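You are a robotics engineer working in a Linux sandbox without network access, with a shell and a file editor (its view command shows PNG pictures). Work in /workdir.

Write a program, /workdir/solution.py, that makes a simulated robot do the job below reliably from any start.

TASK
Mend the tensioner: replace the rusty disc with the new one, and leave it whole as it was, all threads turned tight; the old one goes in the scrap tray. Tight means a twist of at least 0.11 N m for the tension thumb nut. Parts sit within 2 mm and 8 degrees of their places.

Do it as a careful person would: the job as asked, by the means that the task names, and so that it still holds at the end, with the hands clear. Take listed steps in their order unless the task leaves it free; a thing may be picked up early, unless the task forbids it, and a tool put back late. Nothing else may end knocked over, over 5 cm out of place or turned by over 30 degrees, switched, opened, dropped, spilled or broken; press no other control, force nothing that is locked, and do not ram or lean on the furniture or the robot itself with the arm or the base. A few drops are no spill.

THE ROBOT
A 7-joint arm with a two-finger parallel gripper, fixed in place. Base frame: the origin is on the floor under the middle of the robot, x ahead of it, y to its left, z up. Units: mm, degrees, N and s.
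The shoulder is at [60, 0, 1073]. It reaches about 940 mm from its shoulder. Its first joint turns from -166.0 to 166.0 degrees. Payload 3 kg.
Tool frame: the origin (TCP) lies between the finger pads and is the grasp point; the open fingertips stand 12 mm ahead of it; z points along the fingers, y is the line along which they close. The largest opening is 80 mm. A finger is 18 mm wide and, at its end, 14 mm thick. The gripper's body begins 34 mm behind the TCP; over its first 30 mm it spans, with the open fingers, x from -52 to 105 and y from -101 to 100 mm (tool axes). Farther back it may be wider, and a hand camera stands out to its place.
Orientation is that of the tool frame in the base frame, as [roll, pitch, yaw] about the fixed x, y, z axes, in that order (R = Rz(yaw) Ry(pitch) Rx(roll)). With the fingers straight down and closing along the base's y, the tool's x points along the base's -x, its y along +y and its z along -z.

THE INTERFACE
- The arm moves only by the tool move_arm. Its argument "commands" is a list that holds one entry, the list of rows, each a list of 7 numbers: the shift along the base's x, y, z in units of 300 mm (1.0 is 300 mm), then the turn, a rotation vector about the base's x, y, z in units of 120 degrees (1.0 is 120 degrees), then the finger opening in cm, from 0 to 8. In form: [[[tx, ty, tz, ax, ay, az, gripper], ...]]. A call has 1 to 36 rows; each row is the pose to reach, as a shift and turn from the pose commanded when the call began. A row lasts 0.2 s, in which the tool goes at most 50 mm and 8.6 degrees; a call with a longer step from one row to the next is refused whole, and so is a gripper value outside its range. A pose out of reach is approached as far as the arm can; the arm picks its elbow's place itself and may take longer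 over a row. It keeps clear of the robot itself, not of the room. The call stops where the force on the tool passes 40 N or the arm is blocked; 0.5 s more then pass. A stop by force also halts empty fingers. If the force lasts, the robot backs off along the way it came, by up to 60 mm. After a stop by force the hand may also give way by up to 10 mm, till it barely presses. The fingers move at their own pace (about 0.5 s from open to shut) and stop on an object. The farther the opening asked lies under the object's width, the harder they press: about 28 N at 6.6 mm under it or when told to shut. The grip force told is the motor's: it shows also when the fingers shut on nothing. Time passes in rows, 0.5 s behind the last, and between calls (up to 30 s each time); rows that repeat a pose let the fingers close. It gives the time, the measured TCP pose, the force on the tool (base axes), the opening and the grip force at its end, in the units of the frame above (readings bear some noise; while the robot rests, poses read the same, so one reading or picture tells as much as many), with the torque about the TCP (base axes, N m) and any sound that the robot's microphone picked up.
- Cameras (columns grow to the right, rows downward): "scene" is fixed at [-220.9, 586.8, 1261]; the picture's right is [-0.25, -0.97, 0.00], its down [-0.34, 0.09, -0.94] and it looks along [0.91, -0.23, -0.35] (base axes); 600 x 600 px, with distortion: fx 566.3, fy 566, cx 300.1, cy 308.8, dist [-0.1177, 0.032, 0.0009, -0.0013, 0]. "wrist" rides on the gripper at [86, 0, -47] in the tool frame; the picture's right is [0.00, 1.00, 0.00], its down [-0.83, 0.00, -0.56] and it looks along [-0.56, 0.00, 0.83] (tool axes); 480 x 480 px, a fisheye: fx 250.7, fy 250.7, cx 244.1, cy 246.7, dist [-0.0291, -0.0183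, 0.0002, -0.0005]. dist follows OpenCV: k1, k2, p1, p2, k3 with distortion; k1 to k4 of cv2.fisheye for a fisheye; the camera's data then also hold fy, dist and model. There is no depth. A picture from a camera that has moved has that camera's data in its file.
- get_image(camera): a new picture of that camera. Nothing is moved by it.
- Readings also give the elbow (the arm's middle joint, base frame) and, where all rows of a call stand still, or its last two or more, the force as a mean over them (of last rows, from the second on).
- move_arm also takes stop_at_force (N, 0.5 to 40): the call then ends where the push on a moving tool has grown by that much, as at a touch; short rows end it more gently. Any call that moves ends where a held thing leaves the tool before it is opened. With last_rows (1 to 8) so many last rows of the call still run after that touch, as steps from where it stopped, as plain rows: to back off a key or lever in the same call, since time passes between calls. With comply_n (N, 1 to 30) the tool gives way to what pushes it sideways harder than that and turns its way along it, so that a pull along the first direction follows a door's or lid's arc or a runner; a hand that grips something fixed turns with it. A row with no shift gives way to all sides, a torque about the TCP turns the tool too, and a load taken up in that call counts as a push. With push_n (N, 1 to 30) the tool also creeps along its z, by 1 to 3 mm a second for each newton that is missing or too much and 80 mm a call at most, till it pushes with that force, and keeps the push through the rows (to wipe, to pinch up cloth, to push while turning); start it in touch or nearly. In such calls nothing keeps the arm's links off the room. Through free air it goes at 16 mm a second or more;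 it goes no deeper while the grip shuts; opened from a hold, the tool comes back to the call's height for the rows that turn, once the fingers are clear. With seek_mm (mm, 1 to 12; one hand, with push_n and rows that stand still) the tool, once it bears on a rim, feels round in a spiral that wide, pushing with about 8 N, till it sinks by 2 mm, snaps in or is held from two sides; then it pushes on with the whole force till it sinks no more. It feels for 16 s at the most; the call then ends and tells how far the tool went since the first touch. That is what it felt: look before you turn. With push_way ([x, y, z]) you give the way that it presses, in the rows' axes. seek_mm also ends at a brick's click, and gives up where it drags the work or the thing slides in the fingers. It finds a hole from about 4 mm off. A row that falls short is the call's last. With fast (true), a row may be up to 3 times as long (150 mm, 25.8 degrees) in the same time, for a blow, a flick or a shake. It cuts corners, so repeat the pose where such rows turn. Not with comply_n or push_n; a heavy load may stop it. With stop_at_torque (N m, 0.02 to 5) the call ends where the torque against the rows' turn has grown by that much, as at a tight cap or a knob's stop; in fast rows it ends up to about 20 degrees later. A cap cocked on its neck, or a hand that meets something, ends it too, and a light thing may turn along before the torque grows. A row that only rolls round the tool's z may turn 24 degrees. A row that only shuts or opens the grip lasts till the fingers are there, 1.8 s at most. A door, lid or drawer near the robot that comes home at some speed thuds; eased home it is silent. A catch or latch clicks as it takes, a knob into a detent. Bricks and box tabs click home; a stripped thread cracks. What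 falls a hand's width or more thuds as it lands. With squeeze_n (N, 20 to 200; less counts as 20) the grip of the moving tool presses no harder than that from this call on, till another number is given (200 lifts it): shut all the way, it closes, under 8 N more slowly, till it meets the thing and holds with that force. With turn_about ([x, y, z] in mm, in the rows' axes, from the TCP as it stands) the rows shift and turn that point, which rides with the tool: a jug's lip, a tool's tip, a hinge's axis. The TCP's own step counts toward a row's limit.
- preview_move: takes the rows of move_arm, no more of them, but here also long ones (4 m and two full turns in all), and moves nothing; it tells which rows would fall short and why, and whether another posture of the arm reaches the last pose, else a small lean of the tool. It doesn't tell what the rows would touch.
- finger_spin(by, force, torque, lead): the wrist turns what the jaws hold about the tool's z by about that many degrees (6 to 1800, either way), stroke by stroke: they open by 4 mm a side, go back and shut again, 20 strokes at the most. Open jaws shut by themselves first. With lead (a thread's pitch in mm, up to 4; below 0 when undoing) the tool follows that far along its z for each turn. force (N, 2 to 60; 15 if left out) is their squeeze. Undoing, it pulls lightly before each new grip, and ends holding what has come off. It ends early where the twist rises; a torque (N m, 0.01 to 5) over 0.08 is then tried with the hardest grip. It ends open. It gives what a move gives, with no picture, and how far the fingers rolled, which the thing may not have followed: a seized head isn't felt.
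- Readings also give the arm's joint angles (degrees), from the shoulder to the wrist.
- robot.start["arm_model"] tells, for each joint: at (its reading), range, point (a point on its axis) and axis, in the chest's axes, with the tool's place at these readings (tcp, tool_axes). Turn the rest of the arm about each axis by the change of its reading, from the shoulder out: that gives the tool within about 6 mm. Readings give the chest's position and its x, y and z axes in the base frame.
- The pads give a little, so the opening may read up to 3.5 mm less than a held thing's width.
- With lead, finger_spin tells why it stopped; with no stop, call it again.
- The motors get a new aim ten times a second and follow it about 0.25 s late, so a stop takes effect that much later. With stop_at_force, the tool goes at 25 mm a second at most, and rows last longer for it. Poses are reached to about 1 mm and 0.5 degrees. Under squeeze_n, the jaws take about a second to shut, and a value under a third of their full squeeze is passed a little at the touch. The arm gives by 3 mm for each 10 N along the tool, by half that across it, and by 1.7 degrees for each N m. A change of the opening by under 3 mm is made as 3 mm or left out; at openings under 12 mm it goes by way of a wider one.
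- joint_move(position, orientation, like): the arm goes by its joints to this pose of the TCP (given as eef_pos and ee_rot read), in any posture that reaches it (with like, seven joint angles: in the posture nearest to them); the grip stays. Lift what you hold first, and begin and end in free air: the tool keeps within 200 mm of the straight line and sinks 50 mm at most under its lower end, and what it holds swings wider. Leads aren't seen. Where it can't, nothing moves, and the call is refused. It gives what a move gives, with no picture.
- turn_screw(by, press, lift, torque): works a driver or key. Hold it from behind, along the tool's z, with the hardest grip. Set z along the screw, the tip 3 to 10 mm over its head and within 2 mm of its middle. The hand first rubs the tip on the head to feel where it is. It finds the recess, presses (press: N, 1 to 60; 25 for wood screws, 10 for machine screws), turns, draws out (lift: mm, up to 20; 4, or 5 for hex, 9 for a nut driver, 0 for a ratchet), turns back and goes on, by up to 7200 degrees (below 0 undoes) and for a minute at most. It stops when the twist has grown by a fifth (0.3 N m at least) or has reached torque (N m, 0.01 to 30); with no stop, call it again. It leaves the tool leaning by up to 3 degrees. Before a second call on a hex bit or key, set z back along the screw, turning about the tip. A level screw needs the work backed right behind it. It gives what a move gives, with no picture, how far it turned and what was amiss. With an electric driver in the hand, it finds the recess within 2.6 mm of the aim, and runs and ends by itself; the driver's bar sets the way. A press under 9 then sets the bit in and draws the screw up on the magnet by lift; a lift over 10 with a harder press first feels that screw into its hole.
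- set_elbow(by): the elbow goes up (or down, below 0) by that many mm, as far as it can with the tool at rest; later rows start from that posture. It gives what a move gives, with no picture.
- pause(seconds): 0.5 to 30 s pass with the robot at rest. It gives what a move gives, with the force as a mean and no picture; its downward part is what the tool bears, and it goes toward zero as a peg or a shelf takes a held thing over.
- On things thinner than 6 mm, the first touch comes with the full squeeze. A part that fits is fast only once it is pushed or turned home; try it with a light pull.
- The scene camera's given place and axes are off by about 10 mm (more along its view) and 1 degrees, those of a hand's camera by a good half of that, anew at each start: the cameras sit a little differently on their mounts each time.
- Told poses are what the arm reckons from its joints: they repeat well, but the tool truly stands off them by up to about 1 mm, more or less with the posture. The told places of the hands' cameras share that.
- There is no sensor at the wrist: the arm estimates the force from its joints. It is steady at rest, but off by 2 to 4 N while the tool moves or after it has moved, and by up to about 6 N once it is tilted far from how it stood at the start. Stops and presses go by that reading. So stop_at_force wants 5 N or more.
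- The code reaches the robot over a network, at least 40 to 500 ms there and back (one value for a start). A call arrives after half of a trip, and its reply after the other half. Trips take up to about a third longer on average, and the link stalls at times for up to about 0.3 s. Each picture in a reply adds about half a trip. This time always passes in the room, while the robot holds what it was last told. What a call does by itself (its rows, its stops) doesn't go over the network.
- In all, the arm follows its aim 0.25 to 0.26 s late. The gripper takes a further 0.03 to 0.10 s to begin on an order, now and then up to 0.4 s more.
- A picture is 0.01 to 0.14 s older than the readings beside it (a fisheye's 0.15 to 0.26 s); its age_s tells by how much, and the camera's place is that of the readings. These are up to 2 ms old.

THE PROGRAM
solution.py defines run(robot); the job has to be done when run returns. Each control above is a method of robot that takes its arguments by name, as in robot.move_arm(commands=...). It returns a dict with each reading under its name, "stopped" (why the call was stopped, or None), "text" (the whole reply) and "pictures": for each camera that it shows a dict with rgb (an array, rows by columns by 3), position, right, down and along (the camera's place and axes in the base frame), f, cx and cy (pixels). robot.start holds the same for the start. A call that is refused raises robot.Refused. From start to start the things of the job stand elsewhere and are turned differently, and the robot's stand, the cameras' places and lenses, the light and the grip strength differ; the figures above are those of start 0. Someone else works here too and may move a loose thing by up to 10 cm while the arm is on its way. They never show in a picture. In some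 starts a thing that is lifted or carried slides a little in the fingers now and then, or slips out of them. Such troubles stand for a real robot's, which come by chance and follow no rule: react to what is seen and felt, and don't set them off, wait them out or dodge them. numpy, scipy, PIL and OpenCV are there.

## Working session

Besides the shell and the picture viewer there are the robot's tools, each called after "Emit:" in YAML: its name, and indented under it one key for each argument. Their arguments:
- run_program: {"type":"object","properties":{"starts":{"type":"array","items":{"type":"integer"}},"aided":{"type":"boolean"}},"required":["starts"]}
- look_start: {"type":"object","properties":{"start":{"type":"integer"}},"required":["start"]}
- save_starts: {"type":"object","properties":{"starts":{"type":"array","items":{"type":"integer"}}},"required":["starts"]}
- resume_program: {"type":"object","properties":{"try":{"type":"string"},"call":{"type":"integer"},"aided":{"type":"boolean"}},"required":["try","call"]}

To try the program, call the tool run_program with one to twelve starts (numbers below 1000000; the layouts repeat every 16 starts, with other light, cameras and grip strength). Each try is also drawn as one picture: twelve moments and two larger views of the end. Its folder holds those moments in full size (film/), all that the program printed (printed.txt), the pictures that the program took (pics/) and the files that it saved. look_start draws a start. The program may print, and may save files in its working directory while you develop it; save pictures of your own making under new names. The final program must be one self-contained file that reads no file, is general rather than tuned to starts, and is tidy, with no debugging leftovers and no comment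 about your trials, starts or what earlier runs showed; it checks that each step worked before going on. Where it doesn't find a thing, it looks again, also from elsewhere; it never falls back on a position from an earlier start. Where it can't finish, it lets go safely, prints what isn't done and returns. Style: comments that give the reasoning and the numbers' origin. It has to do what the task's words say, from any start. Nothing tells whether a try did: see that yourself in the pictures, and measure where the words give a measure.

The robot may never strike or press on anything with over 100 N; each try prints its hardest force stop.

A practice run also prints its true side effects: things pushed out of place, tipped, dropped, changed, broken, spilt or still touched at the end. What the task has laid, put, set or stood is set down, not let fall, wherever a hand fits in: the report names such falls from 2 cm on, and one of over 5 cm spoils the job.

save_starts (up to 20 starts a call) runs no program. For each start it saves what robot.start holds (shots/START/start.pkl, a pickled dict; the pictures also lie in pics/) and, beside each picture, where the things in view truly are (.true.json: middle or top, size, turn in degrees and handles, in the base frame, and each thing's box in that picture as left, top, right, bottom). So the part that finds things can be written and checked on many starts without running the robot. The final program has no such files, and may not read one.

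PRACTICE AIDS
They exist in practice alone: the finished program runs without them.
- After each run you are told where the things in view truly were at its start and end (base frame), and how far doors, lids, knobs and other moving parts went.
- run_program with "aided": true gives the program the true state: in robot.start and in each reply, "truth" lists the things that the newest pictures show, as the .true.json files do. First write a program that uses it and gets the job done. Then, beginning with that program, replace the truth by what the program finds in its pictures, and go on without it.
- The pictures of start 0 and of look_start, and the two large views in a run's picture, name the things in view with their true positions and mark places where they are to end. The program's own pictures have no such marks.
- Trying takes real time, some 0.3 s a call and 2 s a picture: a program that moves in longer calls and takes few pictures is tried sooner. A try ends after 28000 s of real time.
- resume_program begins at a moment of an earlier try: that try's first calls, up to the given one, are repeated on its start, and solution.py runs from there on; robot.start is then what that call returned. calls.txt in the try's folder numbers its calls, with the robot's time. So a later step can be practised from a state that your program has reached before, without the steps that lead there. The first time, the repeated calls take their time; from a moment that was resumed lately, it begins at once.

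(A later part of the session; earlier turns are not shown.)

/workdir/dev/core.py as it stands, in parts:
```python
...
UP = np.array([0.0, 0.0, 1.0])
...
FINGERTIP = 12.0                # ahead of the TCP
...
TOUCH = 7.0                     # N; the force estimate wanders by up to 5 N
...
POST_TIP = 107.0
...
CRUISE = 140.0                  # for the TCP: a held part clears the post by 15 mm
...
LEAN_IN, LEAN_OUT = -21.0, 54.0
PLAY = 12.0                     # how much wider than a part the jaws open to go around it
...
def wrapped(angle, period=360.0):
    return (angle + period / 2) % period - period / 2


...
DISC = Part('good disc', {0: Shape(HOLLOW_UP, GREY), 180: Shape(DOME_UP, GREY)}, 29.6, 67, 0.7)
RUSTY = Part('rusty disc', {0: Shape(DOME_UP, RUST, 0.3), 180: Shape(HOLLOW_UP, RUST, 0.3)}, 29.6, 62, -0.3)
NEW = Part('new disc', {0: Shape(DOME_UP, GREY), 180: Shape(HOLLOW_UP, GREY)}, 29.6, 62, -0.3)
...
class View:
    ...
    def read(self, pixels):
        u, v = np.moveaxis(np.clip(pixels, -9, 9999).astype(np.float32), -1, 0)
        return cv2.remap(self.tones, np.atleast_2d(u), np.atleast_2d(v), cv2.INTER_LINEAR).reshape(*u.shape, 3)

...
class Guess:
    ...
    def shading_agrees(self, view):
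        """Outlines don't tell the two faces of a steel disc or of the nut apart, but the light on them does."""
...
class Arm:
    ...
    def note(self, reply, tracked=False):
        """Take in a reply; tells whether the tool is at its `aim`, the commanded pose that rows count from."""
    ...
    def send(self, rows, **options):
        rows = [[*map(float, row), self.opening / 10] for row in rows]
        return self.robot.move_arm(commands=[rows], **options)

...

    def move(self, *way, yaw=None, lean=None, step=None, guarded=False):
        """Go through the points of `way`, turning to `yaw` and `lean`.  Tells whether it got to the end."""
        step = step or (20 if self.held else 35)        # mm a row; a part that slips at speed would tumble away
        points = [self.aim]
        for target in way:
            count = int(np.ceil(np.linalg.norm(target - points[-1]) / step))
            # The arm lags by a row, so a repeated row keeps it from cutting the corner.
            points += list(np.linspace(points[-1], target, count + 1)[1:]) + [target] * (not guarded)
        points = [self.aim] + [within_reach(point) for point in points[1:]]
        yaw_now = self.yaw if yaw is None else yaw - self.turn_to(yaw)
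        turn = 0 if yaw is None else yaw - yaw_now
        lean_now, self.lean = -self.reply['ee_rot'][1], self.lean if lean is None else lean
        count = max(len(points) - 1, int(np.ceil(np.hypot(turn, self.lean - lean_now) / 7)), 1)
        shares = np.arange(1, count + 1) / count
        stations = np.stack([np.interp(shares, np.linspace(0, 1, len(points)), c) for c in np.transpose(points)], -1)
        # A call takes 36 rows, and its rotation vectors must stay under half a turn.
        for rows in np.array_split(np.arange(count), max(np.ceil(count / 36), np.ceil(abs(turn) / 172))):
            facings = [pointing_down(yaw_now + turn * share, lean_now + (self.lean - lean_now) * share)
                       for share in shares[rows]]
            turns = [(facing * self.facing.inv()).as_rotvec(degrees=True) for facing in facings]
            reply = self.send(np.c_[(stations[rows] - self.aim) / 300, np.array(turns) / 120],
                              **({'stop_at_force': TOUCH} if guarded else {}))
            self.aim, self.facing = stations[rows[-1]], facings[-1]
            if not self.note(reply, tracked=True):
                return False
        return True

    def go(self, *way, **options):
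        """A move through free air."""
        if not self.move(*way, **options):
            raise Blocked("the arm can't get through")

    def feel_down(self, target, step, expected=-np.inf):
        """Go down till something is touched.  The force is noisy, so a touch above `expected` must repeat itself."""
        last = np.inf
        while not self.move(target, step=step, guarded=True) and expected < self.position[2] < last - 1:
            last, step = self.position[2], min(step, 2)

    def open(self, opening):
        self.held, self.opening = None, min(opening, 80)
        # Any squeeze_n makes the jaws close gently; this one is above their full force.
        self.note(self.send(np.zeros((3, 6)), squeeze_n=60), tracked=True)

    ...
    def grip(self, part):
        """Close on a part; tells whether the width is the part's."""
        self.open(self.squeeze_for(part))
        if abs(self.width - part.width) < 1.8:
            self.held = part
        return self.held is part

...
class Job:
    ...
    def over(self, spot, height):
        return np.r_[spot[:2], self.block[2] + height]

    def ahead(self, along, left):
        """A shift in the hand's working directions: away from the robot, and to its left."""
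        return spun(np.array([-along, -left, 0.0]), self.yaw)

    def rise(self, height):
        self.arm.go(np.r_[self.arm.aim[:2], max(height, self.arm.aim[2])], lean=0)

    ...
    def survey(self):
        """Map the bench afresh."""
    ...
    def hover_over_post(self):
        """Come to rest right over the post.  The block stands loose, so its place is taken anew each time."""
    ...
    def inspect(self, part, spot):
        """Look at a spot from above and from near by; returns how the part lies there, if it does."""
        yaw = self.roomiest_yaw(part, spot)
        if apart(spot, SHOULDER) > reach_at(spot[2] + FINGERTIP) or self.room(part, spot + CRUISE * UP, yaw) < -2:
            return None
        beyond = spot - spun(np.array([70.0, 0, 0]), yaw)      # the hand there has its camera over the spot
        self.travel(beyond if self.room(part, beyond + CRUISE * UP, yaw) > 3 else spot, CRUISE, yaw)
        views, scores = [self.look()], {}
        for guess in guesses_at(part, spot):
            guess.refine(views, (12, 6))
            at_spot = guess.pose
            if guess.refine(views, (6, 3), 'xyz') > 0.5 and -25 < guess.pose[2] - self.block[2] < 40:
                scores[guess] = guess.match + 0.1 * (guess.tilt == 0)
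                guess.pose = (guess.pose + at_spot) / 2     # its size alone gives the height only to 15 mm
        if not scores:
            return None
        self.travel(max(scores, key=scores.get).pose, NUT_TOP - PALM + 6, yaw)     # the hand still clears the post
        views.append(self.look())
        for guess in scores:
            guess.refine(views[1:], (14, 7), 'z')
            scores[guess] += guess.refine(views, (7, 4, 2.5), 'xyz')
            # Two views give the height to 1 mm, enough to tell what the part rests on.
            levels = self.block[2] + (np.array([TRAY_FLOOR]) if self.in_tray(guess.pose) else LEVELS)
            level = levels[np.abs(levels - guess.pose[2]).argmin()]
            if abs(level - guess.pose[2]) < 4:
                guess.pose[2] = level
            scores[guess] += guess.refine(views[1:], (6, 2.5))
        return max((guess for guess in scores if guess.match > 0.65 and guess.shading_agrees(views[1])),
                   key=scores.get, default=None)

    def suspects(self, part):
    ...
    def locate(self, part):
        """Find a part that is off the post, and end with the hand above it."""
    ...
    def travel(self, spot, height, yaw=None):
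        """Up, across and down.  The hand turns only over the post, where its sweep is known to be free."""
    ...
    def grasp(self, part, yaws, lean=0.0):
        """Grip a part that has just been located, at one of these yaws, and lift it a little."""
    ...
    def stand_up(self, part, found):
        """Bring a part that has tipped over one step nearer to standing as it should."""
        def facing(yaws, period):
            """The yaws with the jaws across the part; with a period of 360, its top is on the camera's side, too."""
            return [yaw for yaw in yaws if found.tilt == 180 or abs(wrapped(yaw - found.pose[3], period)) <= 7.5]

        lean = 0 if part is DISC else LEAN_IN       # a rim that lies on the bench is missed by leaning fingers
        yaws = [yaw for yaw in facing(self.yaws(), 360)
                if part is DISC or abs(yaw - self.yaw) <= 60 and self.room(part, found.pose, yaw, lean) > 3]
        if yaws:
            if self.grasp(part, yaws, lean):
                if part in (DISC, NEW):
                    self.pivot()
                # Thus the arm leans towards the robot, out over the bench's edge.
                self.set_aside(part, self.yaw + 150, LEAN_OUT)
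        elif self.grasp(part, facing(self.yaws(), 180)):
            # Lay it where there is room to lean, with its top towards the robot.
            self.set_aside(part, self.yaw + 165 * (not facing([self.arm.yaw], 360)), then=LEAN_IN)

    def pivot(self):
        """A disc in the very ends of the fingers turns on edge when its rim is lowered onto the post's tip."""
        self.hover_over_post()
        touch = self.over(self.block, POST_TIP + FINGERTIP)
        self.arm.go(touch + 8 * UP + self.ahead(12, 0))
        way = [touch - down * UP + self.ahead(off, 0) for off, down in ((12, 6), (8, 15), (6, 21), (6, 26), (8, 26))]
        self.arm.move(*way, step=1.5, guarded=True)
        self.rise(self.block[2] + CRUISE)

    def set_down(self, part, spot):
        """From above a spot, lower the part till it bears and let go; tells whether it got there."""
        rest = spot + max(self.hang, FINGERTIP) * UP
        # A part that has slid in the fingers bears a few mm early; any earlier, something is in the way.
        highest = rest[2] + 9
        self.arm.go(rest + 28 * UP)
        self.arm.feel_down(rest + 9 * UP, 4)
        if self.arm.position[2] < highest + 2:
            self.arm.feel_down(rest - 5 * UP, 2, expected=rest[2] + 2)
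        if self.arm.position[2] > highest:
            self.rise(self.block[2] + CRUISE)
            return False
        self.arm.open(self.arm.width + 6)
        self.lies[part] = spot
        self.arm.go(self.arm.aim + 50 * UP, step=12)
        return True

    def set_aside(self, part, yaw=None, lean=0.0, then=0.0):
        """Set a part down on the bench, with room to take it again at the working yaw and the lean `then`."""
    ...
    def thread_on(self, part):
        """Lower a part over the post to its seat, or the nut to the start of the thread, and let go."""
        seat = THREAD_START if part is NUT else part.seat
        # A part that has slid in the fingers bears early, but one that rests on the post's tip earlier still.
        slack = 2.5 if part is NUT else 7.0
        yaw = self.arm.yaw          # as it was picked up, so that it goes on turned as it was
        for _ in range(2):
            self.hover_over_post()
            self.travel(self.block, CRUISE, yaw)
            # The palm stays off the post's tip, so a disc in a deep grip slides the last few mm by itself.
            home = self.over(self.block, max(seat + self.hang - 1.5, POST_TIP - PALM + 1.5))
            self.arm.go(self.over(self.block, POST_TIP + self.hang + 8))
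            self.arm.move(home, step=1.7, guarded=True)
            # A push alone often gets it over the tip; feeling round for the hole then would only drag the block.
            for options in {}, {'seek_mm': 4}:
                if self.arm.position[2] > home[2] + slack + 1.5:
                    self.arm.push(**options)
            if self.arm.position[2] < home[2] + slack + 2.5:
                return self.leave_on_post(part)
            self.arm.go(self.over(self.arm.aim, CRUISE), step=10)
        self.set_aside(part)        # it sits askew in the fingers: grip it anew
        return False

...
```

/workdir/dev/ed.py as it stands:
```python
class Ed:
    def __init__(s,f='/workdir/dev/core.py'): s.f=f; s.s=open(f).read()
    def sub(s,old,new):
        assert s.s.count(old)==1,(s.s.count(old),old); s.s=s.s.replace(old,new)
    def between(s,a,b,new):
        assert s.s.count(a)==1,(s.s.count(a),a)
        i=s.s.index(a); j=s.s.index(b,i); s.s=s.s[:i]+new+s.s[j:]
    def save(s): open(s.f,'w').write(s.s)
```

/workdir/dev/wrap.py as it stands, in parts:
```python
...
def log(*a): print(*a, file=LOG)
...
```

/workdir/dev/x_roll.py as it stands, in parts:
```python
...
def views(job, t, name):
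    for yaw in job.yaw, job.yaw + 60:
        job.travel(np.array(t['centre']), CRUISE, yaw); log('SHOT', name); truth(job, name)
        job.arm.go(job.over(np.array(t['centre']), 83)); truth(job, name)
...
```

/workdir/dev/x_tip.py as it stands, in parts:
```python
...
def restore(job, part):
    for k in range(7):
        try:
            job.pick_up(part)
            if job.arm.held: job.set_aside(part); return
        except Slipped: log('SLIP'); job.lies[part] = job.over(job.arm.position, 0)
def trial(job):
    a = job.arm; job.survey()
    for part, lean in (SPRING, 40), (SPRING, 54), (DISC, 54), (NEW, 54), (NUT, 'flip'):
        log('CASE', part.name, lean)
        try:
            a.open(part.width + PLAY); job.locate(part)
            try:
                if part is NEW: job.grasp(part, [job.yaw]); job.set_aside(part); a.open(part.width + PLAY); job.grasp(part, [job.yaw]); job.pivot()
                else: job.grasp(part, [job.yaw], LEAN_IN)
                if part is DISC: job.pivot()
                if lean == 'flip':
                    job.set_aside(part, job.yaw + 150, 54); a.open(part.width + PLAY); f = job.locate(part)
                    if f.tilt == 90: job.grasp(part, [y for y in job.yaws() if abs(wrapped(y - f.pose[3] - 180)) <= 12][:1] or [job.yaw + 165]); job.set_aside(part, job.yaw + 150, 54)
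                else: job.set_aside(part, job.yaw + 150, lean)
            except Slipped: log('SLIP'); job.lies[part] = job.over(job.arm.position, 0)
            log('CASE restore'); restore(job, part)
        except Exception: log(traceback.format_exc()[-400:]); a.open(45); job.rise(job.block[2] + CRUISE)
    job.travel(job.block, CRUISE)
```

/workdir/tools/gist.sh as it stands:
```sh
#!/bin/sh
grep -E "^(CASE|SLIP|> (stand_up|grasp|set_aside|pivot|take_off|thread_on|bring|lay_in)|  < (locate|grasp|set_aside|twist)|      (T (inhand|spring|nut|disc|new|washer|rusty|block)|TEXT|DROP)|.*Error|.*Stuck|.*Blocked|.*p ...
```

```bash
cd /workdir; sh tools/gist.sh runs/027_start40 90 | grep -v -E "grasp True|set_aside (False|True)" | tail -n +8 | head -170
```

```text
CASE spring 40
 < locate [385.3 613.2 820.7] tilt 0 head 0 match 0.93
> grasp spring (225.20) -21.00
 T inhand spring [-0.4 -1.2 -6.3 0. ]
> set_aside spring 375.20 40
 T inhand spring [-2.1 -2.5 -5.9 21. ]
 T inhand spring [ 3.1 -0.1 -5.2 20. ]
 T inhand spring [ 5.6 1.1 -2.2 61. ]
 T spring [490. 461. 828.] yaw 123.0 tilt 101
CASE restore
 < locate [494.9 465.1 820.7] tilt 102 head 212 match 0.83
> stand_up spring [494.9 465.1 820.7] tilt 102 head 212 match 0.83
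> grasp spring (210.20) -21.00
 T inhand spring [ -4.4 -4.5 -7.4 101. ]
> set_aside spring 375.20 54.00
 T inhand spring [-6.7 -5.1 -6.8 82. ]
 T inhand spring [ 8.6 2.1 -7.3 82. ]
 T inhand spring [10. 3. 2.9 28. ]
 T inhand spring [12.3 3.3 0.6 30. ]
 T spring [499. 468. 829.] yaw -68.0 tilt 0
 < locate [499.3 469.5 820.7] tilt 0 head 0 match 0.97
> grasp spring 
 T inhand spring [-0.6 -1.7 -3.8 0. ]
> set_aside spring
 T spring [491. 464. 829.] yaw -67.0 tilt 0
 < locate [491.7 465.3 820.7] tilt 0 head 0 match 0.89
CASE spring 54
 < locate [491.6 465.2 820.7] tilt 0 head 0 match 0.92
> grasp spring (225.20) -21.00
 T inhand spring [-0.4 -1.3 -6.3 1. ]
> set_aside spring 375.20 54
 T inhand spring [-1.5 -2.3 -5.8 21. ]
 T inhand spring [ 2.8 -0.1 -5.4 21. ]
 T inhand spring [ 6.2 1.5 -1.1 75. ]
 #123 t=598.7 move_a 5 {'stop_at_force': 7.0} p=[491.7, 465.3, 866.7] r=[-179.6, -54.1, 15
 T spring [417. 409. 715.] yaw -30.0 tilt 155
SLIP
CASE restore
 TEXT heard: thud, thud, thud
 T spring [1134. 1093. 9.] yaw 31.0 tilt 101
CASE good disc 54
 < locate [329.7 655.9 820.7] tilt 0 head 0 match 1.00
> grasp good disc (225.20) -21.00
 T inhand disc [ -0.7 -1.4 -12.3 0. ]
 T disc [330. 654. 842.] yaw -45.0 tilt 0
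> pivot
 T disc [326. 652. 949.] yaw -44.0 tilt 21
 T inhand disc [ -3.6 -4.6 -11.4 21. ]
 T disc [502. 645. 949.] yaw -45.0 tilt 21
 T inhand disc [ -3.4 -4.7 -11.3 21. ]
 T disc [510. 651. 949.] yaw -45.0 tilt 22
> set_aside good disc 375.20 54
 T disc [503. 645. 949.] yaw -45.0 tilt 22
 T disc [511. 650. 946.] yaw 105.0 tilt 22
 T disc [498. 466. 897.] yaw 105.0 tilt 22
 T disc [506. 469. 907.] yaw 105.0 tilt 76
 T disc [506. 469. 874.] yaw 106.0 tilt 76
 T disc [507. 469. 855.] yaw 106.0 tilt 76
 T disc [507. 469. 841.] yaw 106.0 tilt 76
 T disc [520. 472. 822.] yaw 106.0 tilt 0
CASE restore
 < locate [520.4 473.2 820.7] tilt 0 head 0 match 0.78
> grasp good disc 
 T inhand disc [-0.4 -1.3 -9.8 0. ]
> set_aside good disc
 T disc [492. 464. 822.] yaw 105.0 tilt 0
 < locate [492.6 465.9 820.7] tilt 0 head 0 match 1.00
CASE new disc 54
 < locate [391.6 706.8 840.7] tilt 0 head 0 match 1.00
> grasp new disc (225.20)
 T inhand new [ -1. -2.2 -4.5 180. ]
> set_aside new disc
 < locate [378.1 563.7 820.7] tilt 0 head 0 match 1.00
> grasp new disc (225.20)
 T inhand new [ -1.1 -1.8 -9.9 180. ]
> pivot
> set_aside new disc 375.20 54
 T inhand new [ 1.9 -0.8 -10.7 180. ]
 T inhand new [ 9. 1.1 -4.6 126. ]
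 T new [396. 568. 822.] yaw 105.0 tilt 180
CASE restore
 < locate [396.5 569.8 820.7] tilt 0 head 0 match 1.00
> grasp new disc 
 T inhand new [ -0.2 -0.6 -9.9 180. ]
> set_aside new disc
 T new [379. 563. 822.] yaw 104.0 tilt 180
 < locate [379.5 564.8 820.7] tilt 0 head 0 match 1.00
CASE thumb nut flip
 < locate [442.7 584.8 820.7] tilt 0 head 0 match 0.99
> grasp thumb nut (225.20) -21.00
 T inhand nut [-0.7 -0.7 -7.3 0. ]
> set_aside thumb nut 375.20 54
 T inhand nut [-2.1 -3.1 -6.6 21. ]
 T inhand nut [ 3.4 -0.4 -7. 21. ]
 T inhand nut [ 7.7 1.3 -2.6 74. ]
 T nut [270. 685. 835.] yaw 101.0 tilt 119
 T nut [255. 682. 827.] yaw 93.0 tilt 180
 < locate [255.7 683.8 820.7] tilt 180 head 0 match 1.00
CASE restore
 < locate [255.8 683.9 820.7] tilt 180 head 0 match 0.99
> stand_up thumb nut [255.8 683.9 820.7] tilt 180 head 0 match 0.99
> grasp thumb nut (165.20 180.20 195.20 210.20 225.20 240.20 255.20 270.20 285.20) -21.00
 T inhand nut [ -0.7 -1.3 -7.4 180. ]
> set_aside thumb nut 375.20 54.00
 T inhand nut [ -3. -3.8 -6.1 159. ]
 T inhand nut [ 4.6 0. -6.7 159. ]
 T inhand nut [ 7.9 1.8 -0.2 105. ]
 T nut [259. 676. 827.] yaw 27.0 tilt 0
 < locate [266. 683.4 812.3] tilt 90 head 220 match 0.71
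> stand_up thumb nut [266. 683.4 812.3] tilt 90 head 220 match 0.71
> grasp thumb nut (225.20) -21.00
 < grasp False
 < locate [259.5 677.4 820.7] tilt 0 head 0 match 1.00
> grasp thumb nut 
 T inhand nut [ 0.2 -0.4 -5. 0. ]
> set_aside thumb nut
 T inhand nut [ 0.2 -1. -7.7 0. ]
 T nut [428. 627. 827.] yaw 100.0 tilt 0
 < locate [428.7 628.6 820.7] tilt 0 head 0 match 0.99
```

```bash
cd /workdir; grep -A9 "^> pivot" runs/027_start40/log.txt | grep move_a | cut -c1-190;  grep -B3 "< close_on True" runs/027_start40/log.txt | grep -E "w=(29|30|31)" | cut -c1-150; grep -A14 "^> pivot" runs/027_start40/log.txt | grep "stop_at" | cut -c1-250; grep -B14 "< locate \[266" runs/027_start40/log.txt | cut -c1-150
```

```text
    #289 t=907.9 move_a 7  p=[329.7, 656.3, 960.8] r=[-179.9, -0.1, -134.3] ez=1278 w=29.4 F=[0.8, 0.9, -0.1] Tz=-0.05  
    #290 t=910.5 move_a 10  p=[505.6, 649.6, 960.4] r=[-179.9, -0.2, -134.7] ez=1177 w=29.4 F=[-0.2, 0.9, 1.1] Tz=-0.09  
    #375 t=1045.2 move_a 16  p=[506.4, 649.2, 960.3] r=[-180.0, 0.1, -134.8] ez=1180 w=29.4 F=[0.0, -0.4, 0.4] Tz=0.1  
    #378 t=1047.3 move_a 2  p=[514.4, 656.6, 947.1] r=[-180.0, 0.1, -134.8] ez=1147 w=29.4 F=[-0.2, 0.3, 0.1] Tz=0.04  
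    #379 t=1049.9 move_a 28 {'stop_at_force': 7.0} p=[514.1, 656.7, 940.4] r=[-180.0, 0.1, -134.8] ez=1147 w=29.4 F=[0.7, -0.1, 0.3] Tz=0.22  stopped in row 10: the force on the tool changed
    #380 t=1051.1 move_a 3  p=[513.9, 655.0, 960.5] r=[-180.0, 0.1, -134.8] ez=1152 w=29.4 F=[0.8, 0.0, -0.8] Tz=-0.32  
    #16 t=410.4 move_a 2  p=[385.4, 613.3, 835.3] r=[-179.9, 20.5, -134.6] ez=1272 w=30.4 F=[-0.1, 1.4, 0.7] Tz=0.07  
    #58 t=485.3 move_a 2  p=[494.1, 465.2, 835.4] r=[-180.0, 21.3, -149.8] ez=1302 w=30.1 F=[0.5, 1.5, 0.0] Tz=0.16  
    #85 t=537.6 move_a 2  p=[499.5, 469.5, 832.8] r=[-179.9, -0.2, -135.0] ez=1282 w=30.4 F=[0.7, -0.3, 1.2] Tz=0.15  
    #112 t=577.1 move_a 2  p=[491.3, 465.3, 835.3] r=[-179.8, 20.8, -134.5] ez=1302 w=30.7 F=[0.6, 0.6, 0.3] Tz=0.32  
    #287 t=904.4 move_a 3 {'squeeze_n': 60} p=[329.7, 655.4, 835.3] r=[-179.8, 21.1, -134.5] ez=1259 w=29.4 F=[-0.2, 1.2, -0.7] Tz=0.14  
    #328 t=974.0 move_a 3 {'squeeze_n': 60} p=[520.4, 473.3, 832.8] r=[180.0, 0.0, -134.9] ez=1267 w=30.1 F=[0.0, 0.6, 0.6] Tz=0.17  
    #353 t=1009.0 move_a 3 {'squeeze_n': 60} p=[392.0, 707.2, 847.5] r=[180.0, -0.1, -134.8] ez=1153 w=29.8 F=[0.0, 1.3, 0.3] Tz=0.21  
    #373 t=1039.9 move_a 3 {'squeeze_n': 60} p=[378.1, 563.8, 832.9] r=[180.0, 0.1, -134.9] ez=1275 w=29.4 F=[-0.4, 1.4, 0.9] Tz=0.17  
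    #413 t=1106.8 move_a 3 {'squeeze_n': 60} p=[396.2, 569.6, 832.9] r=[-180.0, 0.0, -134.8] ez=1266 w=29.8 F=[-0.2, 0.7, 0.6] Tz=0.22  
    #294 t=915.6 move_a 28 {'stop_at_force': 7.0} p=[516.5, 658.5, 938.4] r=[-179.9, 0.1, -134.8] ez=1133 w=29.4 F=[0.9, 2.5, 0.7] Tz=0.13  stopped in row 11: the force on the tool changed by as much as was asked; the commanded po
    #379 t=1049.9 move_a 28 {'stop_at_force': 7.0} p=[514.1, 656.7, 940.4] r=[-180.0, 0.1, -134.8] ez=1147 w=29.4 F=[0.7, -0.1, 0.3] Tz=0.22  stopped in row 10: the force on the tool changed by as much as was asked; the commanded po
> pick_up thumb nut
    #501 t=1251.5 move_a 8  p=[272.4, 683.7, 894.5] r=[-179.8, 0.1, 14.9] ez=1236 w=30.4 F=[-0.8, 1.3, 0.0] Tz=-0.01  
    #502 t=1252.6 move_a 3 {'squeeze_n': 60} p=[272.6, 683.7, 894.8] r=[-179.8, 0.0, 14.9] ez=1236 w=36.3 F=[-0.8, 1.0, 0.2] Tz=-0.03  
> locate thumb nut
> inspect thumb nut [272.7 684.1 820.7]
    #503 t=1255.4 move_a 11  p=[506.2, 648.5, 960.4] r=[-179.8, 0.0, 14.9] ez=1174 w=36.3 F=[-1.2, 0.5, -0.2] Tz=0.01  
    #504 t=1260.4 move_a 22  p=[505.7, 648.4, 960.7] r=[-179.9, -0.1, -134.9] ez=1183 w=36.3 F=[0.8, 0.8, 0.4] Tz=0.0  
    #505 t=1262.3 move_a 7  p=[321.7, 733.3, 960.5] r=[-179.9, -0.1, -134.7] ez=1198 w=36.3 F=[1.4, 0.1, 1.4] Tz=0.09  
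    #507 picture 85
    #508 t=1266.1 move_a 7  p=[266.1, 683.2, 903.9] r=[-179.9, -0.1, -134.7] ez=1259 w=36.3 F=[0.5, 0.0, 0.2] Tz=0.25  
    #510 picture 86
    G [266.  683.4 812.3] tilt 90 head 220 match 0.71 both 0.57 z 812.3
    G [266.  683.5 812.2] tilt 90 head 221 match 0.69 both 0.54 z 812.2
  < inspect [266.  683.4 812.3] tilt 90 head 220 match 0.71
  < locate [266.  683.4 812.3] tilt 90 head 220 match 0.71
```

```bash
cd /workdir; export OMP_NUM_THREADS=1
cat > /tmp/e.py <<'EOF'
import sys; sys.path.insert(0,'/workdir/dev')
from ed import Ed
e=Ed()
e.sub('''step=None, guarded=False):
        """Go through the points of `way`, turning to `yaw` and `lean`.  Tells whether it got to the end."""''','''step=None, guard=None):
        """Go through the points of `way`, turning to `yaw` and `lean`, or till a force of `guard` is met.

        Tells whether it got to the end.
        """''')
e.sub('''[target] * (not guarded)''','''[target] * (not guard)''')
e.sub('''**({'stop_at_force': TOUCH} if guarded else {}))''','''**({'stop_at_force': guard} if guard else {}))''')
e.sub('''self.move(target, step=step, guarded=True)''','''self.move(target, step=step, guard=TOUCH)''')
e.sub('''self.arm.move(home, step=1.7, guarded=True)''','''self.arm.move(home, step=1.7, guard=TOUCH)''')
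e.between('''    def pivot(self):''','''    def set_down(''','''    def pivot(self, part, lean):
        """Leaning alone doesn't get a disc past its edge, so it is turned in the jaws by pressing it on the post's tip."""
        self.hover_over_post()
        self.arm.go(lean=lean - 22)     # its side of the disc starts 22 degrees low, which keeps the push upright
        middle = self.arm.facing.apply([0, 0, FINGERTIP - 1])
        level = self.over(self.block, POST_TIP) + self.ahead(13, 0) - middle
        self.arm.go(level + 14 * UP)
        # The dome meets the tip 8 mm sooner than the hollow does.
        self.arm.move(level - (10 if part is DISC else 2) * UP, step=1.5, guard=22)
        self.arm.move(level + 20 * UP)

''')
e.sub('''                    self.pivot()''','''                    self.pivot(part, lean)''')
e.sub('''        return max((guess for guess in scores if guess.match > 0.65 and guess.shading_agrees(views[1])),
                   key=scores.get, default=None)
''','''        # The three matches of a true guess add up to 2.4 or more, if nothing hides the part.
        return max((guess for guess, score in scores.items() if guess.match > 0.65 and (score > 2.2 or not guess.tilt)
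                    and guess.shading_agrees(views[1])), key=scores.get, default=None)
''')
e.save()
EOF
python3 /tmp/e.py
python3 - <<'EOF'
s=open('/workdir/dev/x_tip.py').read()
s=s[:s.index('def trial')]+'''def trial(job):
    a = job.arm; job.survey()
    for part, other in (DISC, NEW), (NEW, DISC), (DISC, NEW):
        log('CASE', part.name)
        try:
            a.open(part.width + PLAY); job.locate(part)
            try:
                lean = LEAN_IN if part is DISC else 0
                if part is NEW: job.grasp(part, [job.yaw]); job.set_aside(part); a.open(part.width + PLAY)
                job.grasp(part, [job.yaw], lean); job.pivot(other, lean); job.set_aside(part, job.yaw + 150, 54)
            except Slipped: log('SLIP'); job.lies[part] = job.over(job.arm.position, 0)
            log('CASE restore'); restore(job, part)
        except Exception: log(traceback.format_exc()[-400:]); a.open(45); job.rise(job.block[2] + CRUISE)
    job.travel(job.block, CRUISE)
'''
open('/workdir/dev/x_tip.py','w').write(s)
EOF
sed -i 's/|.\*passed its limit/|.*force.: 22|.*passed its limit/' tools/gist.sh
python3 dev/mk.py runs/019_start40 142 dev/x_tip.py && python3 -c "import solution"
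```

```text
[505.9, 648.1, 820.7, 135.2] [566.7, 526.7, 820.7, 133.4] {'NEW': [391.8, 706.7, 840.7], 'NUT': [442.9, 585.0, 820.7], 'SPRING': [385.3, 612.6, 820.7], 'WASHER': [449.5, 521.5, 820.7], 'DISC': [329.9, 655.7, 820.7]}
```

Emit:
resume_program:
  try: "019_start40"
  call: 142
  aided: true

```text
start 40: the program ran to its end; ended at 953 s after 349 calls; force stops 0; side effects: none; picture: runs/028_start40/film.png
truly, at the start (base frame, mm): disc middle [391.0, 705.0, 842.0], turned -45.0 degrees; disc middle [506.0, 647.0, 889.0], turned -45.0 degrees; release washer middle [506.0, 647.0, 895.0], turned -45.0 degrees; beehive spring middle [506.0, 647.0, 907.0], turned -45.0 degrees; tension thumb nut middle [506.0, 647.0, 923.0], turned -45.0 degrees; rusty disc middle [506.0, 647.0, 884.0], turned -45.0 degrees; scrap tray top [566.0, 525.0, 824.0], turned -47.0 degrees; scrap tray middle [566.0, 525.0, 832.0], turned -47.0 degrees; tensioner leaflet middle [821.0, 295.0, 953.0], turned -47.0 degrees
truly, at the end (base frame, mm): disc middle [564.0, 793.0, 822.0], turned 118.0 degrees; disc middle [329.0, 654.0, 822.0], turned 67.0 degrees; release washer middle [450.0, 519.0, 823.0], turned -45.0 degrees; beehive spring middle [385.0, 612.0, 829.0], turned -45.0 degrees; tension thumb nut middle [421.0, 537.0, 827.0], turned 106.0 degrees; rusty disc middle [506.0, 647.0, 884.0], turned -45.0 degrees; scrap tray top [566.0, 525.0, 824.0], turned -47.0 degrees; tensioner block middle [505.0, 647.0, 874.0], turned -45.0 degrees; scrap tray middle [566.0, 525.0, 832.0], turned -47.0 degrees; pegboard middle [371.0, 767.0, 833.0], turned -45.0 degrees; belt pack middle [742.0, 700.0, 875.0], turned -39.0 degrees; belt pack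 middle [742.0, 700.0, 853.0], turned -42.0 degrees; belt pack middle [742.0, 700.0, 831.0], turned -45.0 degrees; polythene tube middle [318.0, 955.0, 820.0], its own corners [[194.0, 937.0, 820.0], [301.0, 831.0, 820.0], [442.0, 972.0, 820.0], [336.0, 1078.0, 820.0]], 100% lying open; belt pack middle [870.0, 573.0, 831.0], turned -49.0 degrees
```

```bash
cd /workdir; sh tools/gist.sh runs/028_start40 170 | grep -v -E "grasp True|set_aside (False|True)" | tail -n +8 | head -130
```

```text
CASE good disc
 < locate [330. 655.7 820.7] tilt 0 head 0 match 1.00
> grasp good disc (225.20) -21.00
 T inhand disc [ -0.3 -1.8 -12.5 0. ]
 T disc [330. 654. 842.] yaw -45.0 tilt 0
> pivot new disc -21.00
 T disc [326. 651. 949.] yaw -44.0 tilt 21
 #20 t=417.2 move_a 10 p=[507.3, 648.7, 960.6] r=[179.8, -0.2, -134.7] ez=1180 w=22.3 F=[0.2, 1.4, -1.1] Tz=0.22 stopped in row 10: the held thing left the tool; the comm
 T disc [433. 608. 825.] yaw -47.0 tilt 9
 T nut [422. 537. 828.] yaw 99.0 tilt 0
SLIP
CASE restore
 T disc [433. 610. 822.] yaw -55.0 tilt 0
 < locate [433.5 611.7 820.7] tilt 0 head 0 match 1.00
> grasp good disc 
 T inhand disc [-0.5 -1.7 -9.9 0. ]
> set_aside good disc
 T disc [492. 464. 822.] yaw -84.0 tilt 0
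 < locate [492.6 465.5 820.7] tilt 0 head 0 match 1.00
CASE new disc
 < locate [391.5 706.8 840.7] tilt 0 head 0 match 1.00
> grasp new disc (225.20)
 T inhand new [ -0.6 -1.9 -4.6 180. ]
> set_aside new disc
 T inhand new [ -0.8 -1.4 -8.2 180. ]
 T inhand new [ -0.9 -1.5 -11.4 180. ]
 T new [329. 653. 822.] yaw -44.0 tilt 180
 < locate [329. 654.8 820.7] tilt 0 head 0 match 1.00
> grasp new disc (225.20) 0
 T inhand new [ -0.5 -1.7 -9.9 180. ]
> pivot good disc 0
 T inhand new [ 1.7 1.2 -10.6 158. ]
 #104 t=546.1 move_a 16 {'stop_at_force': 22} p=[513.3, 656.1, 937.2] r=[-179.9, 22.3, -135.1] ez=1245 w=29.4 F=[1.3, 1.9, 12.1] Tz=0.19 
 T inhand new [ 2.7 1.9 -8.2 174. ]
 T inhand new [ 2.2 1.8 -8.3 172. ]
> set_aside new disc 375.20 54
 T inhand new [ 0.4 -0.6 -9.3 151. ]
 T inhand new [ 6.9 1.1 -5.4 97. ]
 T disc [315. 652. 822.] yaw 98.0 tilt 0
 T disc2 [492. 464. 822.] yaw -84.0 tilt 0
CASE restore
 < locate [315.4 653. 820.7] tilt 180 head 0 match 1.00
> stand_up new disc [315.4 653. 820.7] tilt 180 head 0 match 1.00
> grasp new disc (165.20 180.20 195.20 210.20 225.20 240.20 255.20 270.20 285.20) -21.00
 T inhand disc [ -0.8 -1.2 -12.3 1. ]
> pivot new disc -21.00
 T inhand disc [ -3.6 -4.1 -11.6 21. ]
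 T inhand disc [ 2.6 1.8 -12.6 22. ]
 #148 t=620.2 move_a 11 {'stop_at_force': 22} p=[511.1, 653.1, 945.4] r=[179.6, 43.6, -135.1] ez=1261 w=29.4 F=[0.0, 3.6, 17.3] Tz=0.06 
 T inhand disc [ 2.9 1.9 -12.4 17. ]
> set_aside new disc 375.20 54.00
 T inhand disc [ -3.4 -4.6 -11.6 26. ]
 T inhand disc [ 5.6 0.2 -11.2 26. ]
 T inhand disc [11.6 2.6 -2.4 80. ]
 T disc [357. 661. 822.] yaw -118.0 tilt 0
 < locate [357. 662.2 820.7] tilt 180 head 0 match 1.00
> stand_up new disc [357. 662.2 820.7] tilt 180 head 0 match 1.00
> grasp new disc (165.20 180.20 195.20 210.20 225.20 240.20 255.20 270.20 285.20) -21.00
 T inhand disc [ -1.1 -1.6 -12.5 1. ]
> pivot new disc -21.00
 T inhand disc [ -3.9 -4.7 -11.3 21. ]
 T disc [509. 650. 948.] yaw -116.0 tilt 22
 T inhand disc [ 2.8 1.8 -12.3 22. ]
 #191 t=693.0 move_a 11 {'stop_at_force': 22} p=[510.1, 653.0, 945.3] r=[179.6, 43.5, -134.2] ez=1261 w=29.4 F=[-0.2, 2.7, 18.2] Tz=0.11 
 T inhand disc [ 2.9 2. -12.3 17. ]
> set_aside new disc 375.20 54.00
 T inhand disc [ -3.4 -4.5 -10.9 27. ]
 T inhand disc [ 5.8 0.9 -10.7 27. ]
 T inhand disc [12.3 2.6 -1.7 81. ]
 T disc [358. 662. 822.] yaw 35.0 tilt 0
 < locate [358.6 663.7 820.7] tilt 180 head 0 match 1.00
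> stand_up new disc [358.6 663.7 820.7] tilt 180 head 0 match 1.00
> grasp new disc (165.20 180.20 195.20 210.20 225.20 240.20 255.20 270.20 285.20) -21.00
 T inhand disc [ -1.3 -2.1 -12.3 0. ]
> pivot new disc -21.00
 T disc [355. 659. 949.] yaw 35.0 tilt 21
 T inhand disc [ -4.2 -4.5 -11.3 21. ]
 T disc [508. 650. 948.] yaw 34.0 tilt 22
 T inhand disc [ 2. 2. -12.4 22. ]
 #234 t=766.0 move_a 11 {'stop_at_force': 22} p=[509.9, 652.0, 933.4] r=[-179.9, 43.2, -135.0] ez=1256 w=20.1 F=[-1.1, 2.6, 1.0] Tz=-0.08 stopped in row 11: the held thin
 T disc [578. 734. 837.] yaw -88.0 tilt 86
SLIP
 T disc [564. 793. 822.] yaw 118.0 tilt 0
CASE good disc
 < locate [492.5 465.5 820.7] tilt 0 head 0 match 1.00
> grasp good disc (225.20) -21.00
 T inhand disc2 [ -0.9 -1.6 -12.3 0. ]
 T disc2 [491. 464. 842.] yaw -84.0 tilt 0
> pivot new disc -21.00
 T inhand disc2 [ -4.1 -4.6 -11.3 21. ]
 T disc2 [502. 643. 949.] yaw -82.0 tilt 21
 T disc2 [509. 650. 948.] yaw -81.0 tilt 22
 T disc2 [513. 654. 937.] yaw -81.0 tilt 22
 #299 t=871.0 move_a 11 {'stop_at_force': 22} p=[510.4, 653.4, 944.9] r=[179.8, 43.5, -135.0] ez=1261 w=29.4 F=[0.4, 2.8, 15.4] Tz=0.21 
 T inhand disc2 [ 2.6 1.6 -11.9 14. ]
> set_aside good disc 375.20 54
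 T inhand disc2 [ -4.3 -4.7 -11.3 29. ]
 T inhand disc2 [ 5.9 0.7 -10.8 29. ]
 T disc2 [335. 656. 899.] yaw 71.0 tilt 29
 T inhand disc2 [12.6 2.2 -1.8 83. ]
 T disc2 [342. 658. 842.] yaw 100.0 tilt 83
 T disc2 [360. 661. 822.] yaw 68.0 tilt 0
CASE restore
 < locate [360. 662.3 820.7] tilt 0 head 0 match 1.00
> grasp good disc 
 T inhand disc2 [-0.6 -0.7 -9.9 0. ]
> set_aside good disc
 T disc2 [329. 654. 822.] yaw 67.0 tilt 0
 < locate [330. 655.6 820.7] tilt 0 head 0 match 0.99
```

```bash
cd /workdir; export OMP_NUM_THREADS=1
python3 - <<'EOF'
s=open('/workdir/dev/x_tip.py').read()
s=s[:s.index('def trial')]+'''def trial(job):
    a = job.arm; job.survey(); part = DISC
    for d in 10, 10, 12, 12, 8, 8:
        log('CASE', d)
        try:
            job.rise(job.block[2] + 65); a.open(part.width + PLAY); f = job.locate(part)
            if abs(wrapped(a.yaw - job.yaw)) > 5: job.travel(f.pose, CRUISE)
            job.lies[part] = job.lies[part] + job.ahead(d, 0)
            foot = job.lies[part]; a.feel_down(foot + 32 * UP, 5); a.feel_down(foot + 7 * UP, 3, expected=foot[2] + 15); a.go(a.position + .4 * UP)
            a.grip(part); a.held = part; log('CASE width', a.width); job.hang = 12; del job.lies[part]; a.go(a.aim + 20 * UP, step=5)
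            job.hover_over_post(); touch = job.over(job.block, POST_TIP + FINGERTIP)
            a.go(touch + 12 * UP + job.ahead(22, 0))
            for off, down in (22, 0), (22, 6), (19, 13), (16, 20):
                ok = a.move(touch - down * UP + job.ahead(off, 0), step=1.5, guard=14); log('CASE pivot', off, down, ok, a.reply['wrist_force'], a.width)
                if not ok: break
            a.move(job.over(a.aim + job.ahead(2, 0), CRUISE))
            job.set_aside(part, job.yaw + 150, 54)
        except Slipped: log('SLIP'); job.lies[part] = job.over(job.arm.position, 0)
        except Exception: log(traceback.format_exc()[-400:]); a.open(45); job.rise(job.block[2] + CRUISE)
    job.travel(job.block, CRUISE)
'''
open('/workdir/dev/x_edge.py','w').write(s)
EOF
python3 dev/mk.py runs/019_start40 142 dev/x_edge.py && python3 -c "import solution"
```

```text
[505.9, 648.1, 820.7, 135.2] [566.7, 526.7, 820.7, 133.4] {'NEW': [391.8, 706.7, 840.7], 'NUT': [442.9, 585.0, 820.7], 'SPRING': [385.3, 612.6, 820.7], 'WASHER': [449.5, 521.5, 820.7], 'DISC': [329.9, 655.7, 820.7]}
```

Emit:
resume_program:
  try: "019_start40"
  call: 142
  aided: true

```text
start 40: the program ran to its end; ended at 703 s after 186 calls; force stops 0; side effects: tension disc upper on the floor; picture: runs/029_start40/film.png
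truly, at the start (base frame, mm): disc middle [391.0, 705.0, 842.0], turned -45.0 degrees; disc middle [506.0, 647.0, 889.0], turned -45.0 degrees; release washer middle [506.0, 647.0, 895.0], turned -45.0 degrees; beehive spring middle [506.0, 647.0, 907.0], turned -45.0 degrees; tension thumb nut middle [506.0, 647.0, 923.0], turned -45.0 degrees; rusty disc middle [506.0, 647.0, 884.0], turned -45.0 degrees; scrap tray top [566.0, 525.0, 824.0], turned -47.0 degrees; scrap tray middle [566.0, 525.0, 832.0], turned -47.0 degrees; tensioner leaflet middle [821.0, 295.0, 953.0], turned -47.0 degrees
truly, at the end (base frame, mm): disc middle [391.0, 705.0, 842.0], turned -45.0 degrees; release washer middle [449.0, 520.0, 823.0], turned -44.0 degrees; beehive spring middle [385.0, 612.0, 829.0], turned -45.0 degrees; tension thumb nut middle [442.0, 583.0, 827.0], turned -44.0 degrees; rusty disc middle [506.0, 647.0, 884.0], turned -45.0 degrees; scrap tray top [566.0, 525.0, 824.0], turned -47.0 degrees; tensioner block middle [505.0, 647.0, 874.0], turned -45.0 degrees; scrap tray middle [566.0, 525.0, 832.0], turned -47.0 degrees; pegboard middle [371.0, 767.0, 833.0], turned -45.0 degrees; belt pack middle [742.0, 700.0, 875.0], turned -39.0 degrees; belt pack middle [742.0, 700.0, 853.0], turned -42.0 degrees; belt pack middle [742.0, 700.0, 831.0], turned -45.0 degrees; polythene tube middle [318.0, 955.0, 820.0], its own corners [[194.0, 937.0, 820.0], [301.0, 831.0, 820.0], [442.0, 972.0, 820.0], [336.0, 1078.0, 820.0]], 100% lying open; belt pack middle [870.0, 573.0, 831.0], turned -49.0 degrees
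```

```bash
cd /workdir; d=$(ls -d runs/0*_start40 | tail -1); echo $d; sh tools/gist.sh $d 110 | grep -v -E "grasp True|set_aside (False|True)" | tail -n +8 | head -130
```

```text
runs/029_start40
CASE 10
 < locate [330.1 655.9 820.7] tilt 0 head 0 match 1.00
CASE width 29.4
 T disc [329. 654. 842.] yaw -44.0 tilt 0
 T disc [499. 640. 950.] yaw -44.0 tilt 0
 T disc [508. 647. 941.] yaw -44.0 tilt 0
 T disc [509. 647. 930.] yaw -44.0 tilt 0
CASE pivot 22 0 True [-0.5, 1.2, 2.2] 29.4
 T disc [509. 648. 930.] yaw -44.0 tilt 5
CASE pivot 22 6 False [0.3, 1.5, 9.4] 29.4
 T disc [507. 645. 944.] yaw -44.0 tilt 5
> set_aside good disc 375.20 54
 T disc [499. 640. 951.] yaw -44.0 tilt 6
 T disc [517. 651. 951.] yaw 105.0 tilt 5
 T disc [503. 468. 901.] yaw 106.0 tilt 5
 T disc [507. 469. 915.] yaw 105.0 tilt 59
 T disc [507. 469. 881.] yaw 105.0 tilt 59
 T disc [507. 469. 863.] yaw 105.0 tilt 59
 T disc [507. 469. 848.] yaw 105.0 tilt 59
 T disc [519. 472. 822.] yaw 106.0 tilt 0
CASE 10
 < locate [519.9 473.2 820.7] tilt 0 head 0 match 0.81
CASE width 29.4
 T disc [520. 471. 842.] yaw 106.0 tilt 0
 T disc [498. 639. 950.] yaw 106.0 tilt 0
 T disc [507. 646. 942.] yaw 106.0 tilt 0
 T disc [508. 647. 930.] yaw 105.0 tilt 1
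CASE pivot 22 0 True [1.5, 0.7, 1.7] 29.4
CASE pivot 22 6 False [2.3, 1.3, 10.8] 29.4
 T disc [507. 645. 944.] yaw 105.0 tilt 5
> set_aside good disc 375.20 54
 T disc [499. 639. 951.] yaw 105.0 tilt 4
 T disc [518. 651. 950.] yaw -105.0 tilt 4
 T disc [504. 468. 901.] yaw -105.0 tilt 4
 T disc [507. 469. 914.] yaw -92.0 tilt 58
 T disc [508. 469. 882.] yaw -92.0 tilt 58
 T disc [507. 469. 862.] yaw -92.0 tilt 58
 T disc [507. 469. 849.] yaw -92.0 tilt 58
 T disc [520. 470. 822.] yaw -107.0 tilt 0
CASE 12
 < locate [520.4 471.3 820.7] tilt 0 head 0 match 0.82
 T disc [498. 447. 822.] yaw -144.0 tilt 0
CASE width 22.3
SLIP
CASE 12
 < locate [499.3 449.1 820.7] tilt 0 head 0 match 1.00
 TEXT heard: thud
 T new2 [ 0. 500. 214.] yaw 172.0 tilt 163
CASE width 22.3
 TEXT heard: thud, thud, thud
 T disc [ 99. 529. 16.] yaw 79.0 tilt 86
SLIP
CASE 8
 T disc [109. 518. 2.] yaw 24.0 tilt 0
CASE width 22.3
SLIP
CASE 8
CASE width 22.3
SLIP
```

```bash
cd /workdir; export OMP_NUM_THREADS=1
cat > /tmp/e.py <<'EOF'
import sys; sys.path.insert(0,'/workdir/dev')
from ed import Ed
e=Ed()
e.between('''    def pivot(self, part, lean):''','''    def set_down(''','''    def pivot(self, part, lean):
        """Leaning alone doesn't get a disc past its edge, so its rim is pressed on the post's tip till it turns in the jaws."""
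        self.hover_over_post()
        self.arm.go(lean=lean - 25)     # that side of the disc starts low, which keeps the push upright
        middle = self.arm.facing.apply([0, 0, FINGERTIP - 1])
        level = self.over(self.block, POST_TIP) + self.ahead(15, 0) - middle
        self.arm.go(level + 14 * UP)
        self.arm.squeeze(20)
        # The dome meets the tip 6 mm sooner than the hollow does.
        self.arm.move(level - (8 if part is DISC else 2) * UP, step=1.2, guard=25)
        self.arm.squeeze(FIRM)
        self.arm.move(level + 20 * UP)

''')
e.sub('''    def open(self, opening):
        self.held, self.opening = None, min(opening, 80)
        # Any squeeze_n makes the jaws close gently; this one is above their full force.
        self.note(self.send(np.zeros((3, 6)), squeeze_n=60), tracked=True)

    def squeeze_for(self, part):
        """7 mm under the width gives the full force, yet the jaws can't clamp the post if the part slips out."""
        return max(part.width - 7, 12.2)

    def grip(self, part):
        """Close on a part; tells whether the width is the part's."""
        self.open(self.squeeze_for(part))
''','''    def squeeze(self, force):
        self.note(self.send(np.zeros((3, 6)), squeeze_n=force), tracked=True)

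    def open(self, opening):
        self.held, self.opening = None, min(opening, 80)
        self.squeeze(FIRM)

    def grip(self, part):
        """Close on a part; tells whether the width is the part's."""
        # 7 mm under the width gives the full force, yet the jaws can't clamp the post if the part slips out.
        self.open(max(part.width - 7, 12.2))
''')
e.sub('''TOUCH = 7.0  ''','''FIRM = 60.0                     # N; above the jaws' full force, but any limit makes them close gently
TOUCH = 7.0  ''')
e.save()
EOF
python3 /tmp/e.py; grep -n "squeeze_for" dev/*.py | head -3
python3 - <<'EOF'
s=open('/workdir/dev/x_tip.py').read()
s=s[:s.index('def trial')]+'''def trial(job):
    a = job.arm; job.survey(); job.lies[RUSTY] = job.lies.pop(NEW); now = DISC
    for k in range(6):
        try:
            job.rise(job.block[2] + 65); a.open(42); f = job.locate(now)
            if not f: break
            if not f.tilt:
                other = NEW if now is DISC else DISC; job.lies[other] = job.lies.pop(now); now = other; f.tilt = 180
            log('CASE', now.name); job.stand_up(now, f)
        except Slipped: log('SLIP'); job.lies[now] = job.over(job.arm.position, 0)
        except Exception: log(traceback.format_exc()[-400:]); a.open(45); job.rise(job.block[2] + CRUISE)
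    job.travel(job.block, CRUISE)
'''
open('/workdir/dev/x_flip.py','w').write(s)
EOF
sed -i 's/force.: 22/force.: 2[0-9]/' tools/gist.sh
python3 dev/mk.py runs/019_start40 142 dev/x_flip.py && python3 -c "import solution"
```

```text
dev/core_017.py:430:    def squeeze_for(self, part):
dev/core_017.py:436:        self.open(self.squeeze_for(part))
dev/core_019.py:470:    def squeeze_for(self, part):
[505.9, 648.1, 820.7, 135.2] [566.7, 526.7, 820.7, 133.4] {'NEW': [391.8, 706.7, 840.7], 'NUT': [442.9, 585.0, 820.7], 'SPRING': [385.3, 612.6, 820.7], 'WASHER': [449.5, 521.5, 820.7], 'DISC': [329.9, 655.7, 820.7]}
```

Emit:
resume_program:
  try: "019_start40"
  call: 142
  aided: true

```text
start 40: the program ran to its end; ended at 624 s after 144 calls; force stops 0; side effects: none; picture: runs/030_start40/film.png
truly, at the start (base frame, mm): disc middle [391.0, 705.0, 842.0], turned -45.0 degrees; disc middle [506.0, 647.0, 889.0], turned -45.0 degrees; release washer middle [506.0, 647.0, 895.0], turned -45.0 degrees; beehive spring middle [506.0, 647.0, 907.0], turned -45.0 degrees; tension thumb nut middle [506.0, 647.0, 923.0], turned -45.0 degrees; rusty disc middle [506.0, 647.0, 884.0], turned -45.0 degrees; scrap tray top [566.0, 525.0, 824.0], turned -47.0 degrees; scrap tray middle [566.0, 525.0, 832.0], turned -47.0 degrees; tensioner leaflet middle [821.0, 295.0, 953.0], turned -47.0 degrees
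truly, at the end (base frame, mm): disc middle [391.0, 705.0, 842.0], turned -45.0 degrees; disc middle [597.0, 602.0, 822.0], turned 42.0 degrees; release washer middle [449.0, 520.0, 823.0], turned -44.0 degrees; beehive spring middle [385.0, 612.0, 829.0], turned -45.0 degrees; tension thumb nut middle [442.0, 583.0, 827.0], turned -44.0 degrees; rusty disc middle [505.0, 647.0, 884.0], turned -45.0 degrees; scrap tray top [566.0, 525.0, 824.0], turned -47.0 degrees; tensioner block middle [505.0, 647.0, 874.0], turned -45.0 degrees; scrap tray middle [566.0, 525.0, 832.0], turned -47.0 degrees; pegboard middle [371.0, 767.0, 833.0], turned -45.0 degrees; belt pack middle [742.0, 700.0, 875.0], turned -39.0 degrees; belt pack middle [742.0, 700.0, 853.0], turned -42.0 degrees; belt pack middle [742.0, 700.0, 831.0], turned -45.0 degrees; polythene tube middle [318.0, 955.0, 820.0], its own corners [[194.0, 937.0, 820.0], [301.0, 831.0, 820.0], [442.0, 972.0, 820.0], [336.0, 1078.0, 820.0]], 100% lying open; belt pack middle [870.0, 573.0, 831.0], turned -49.0 degrees
```

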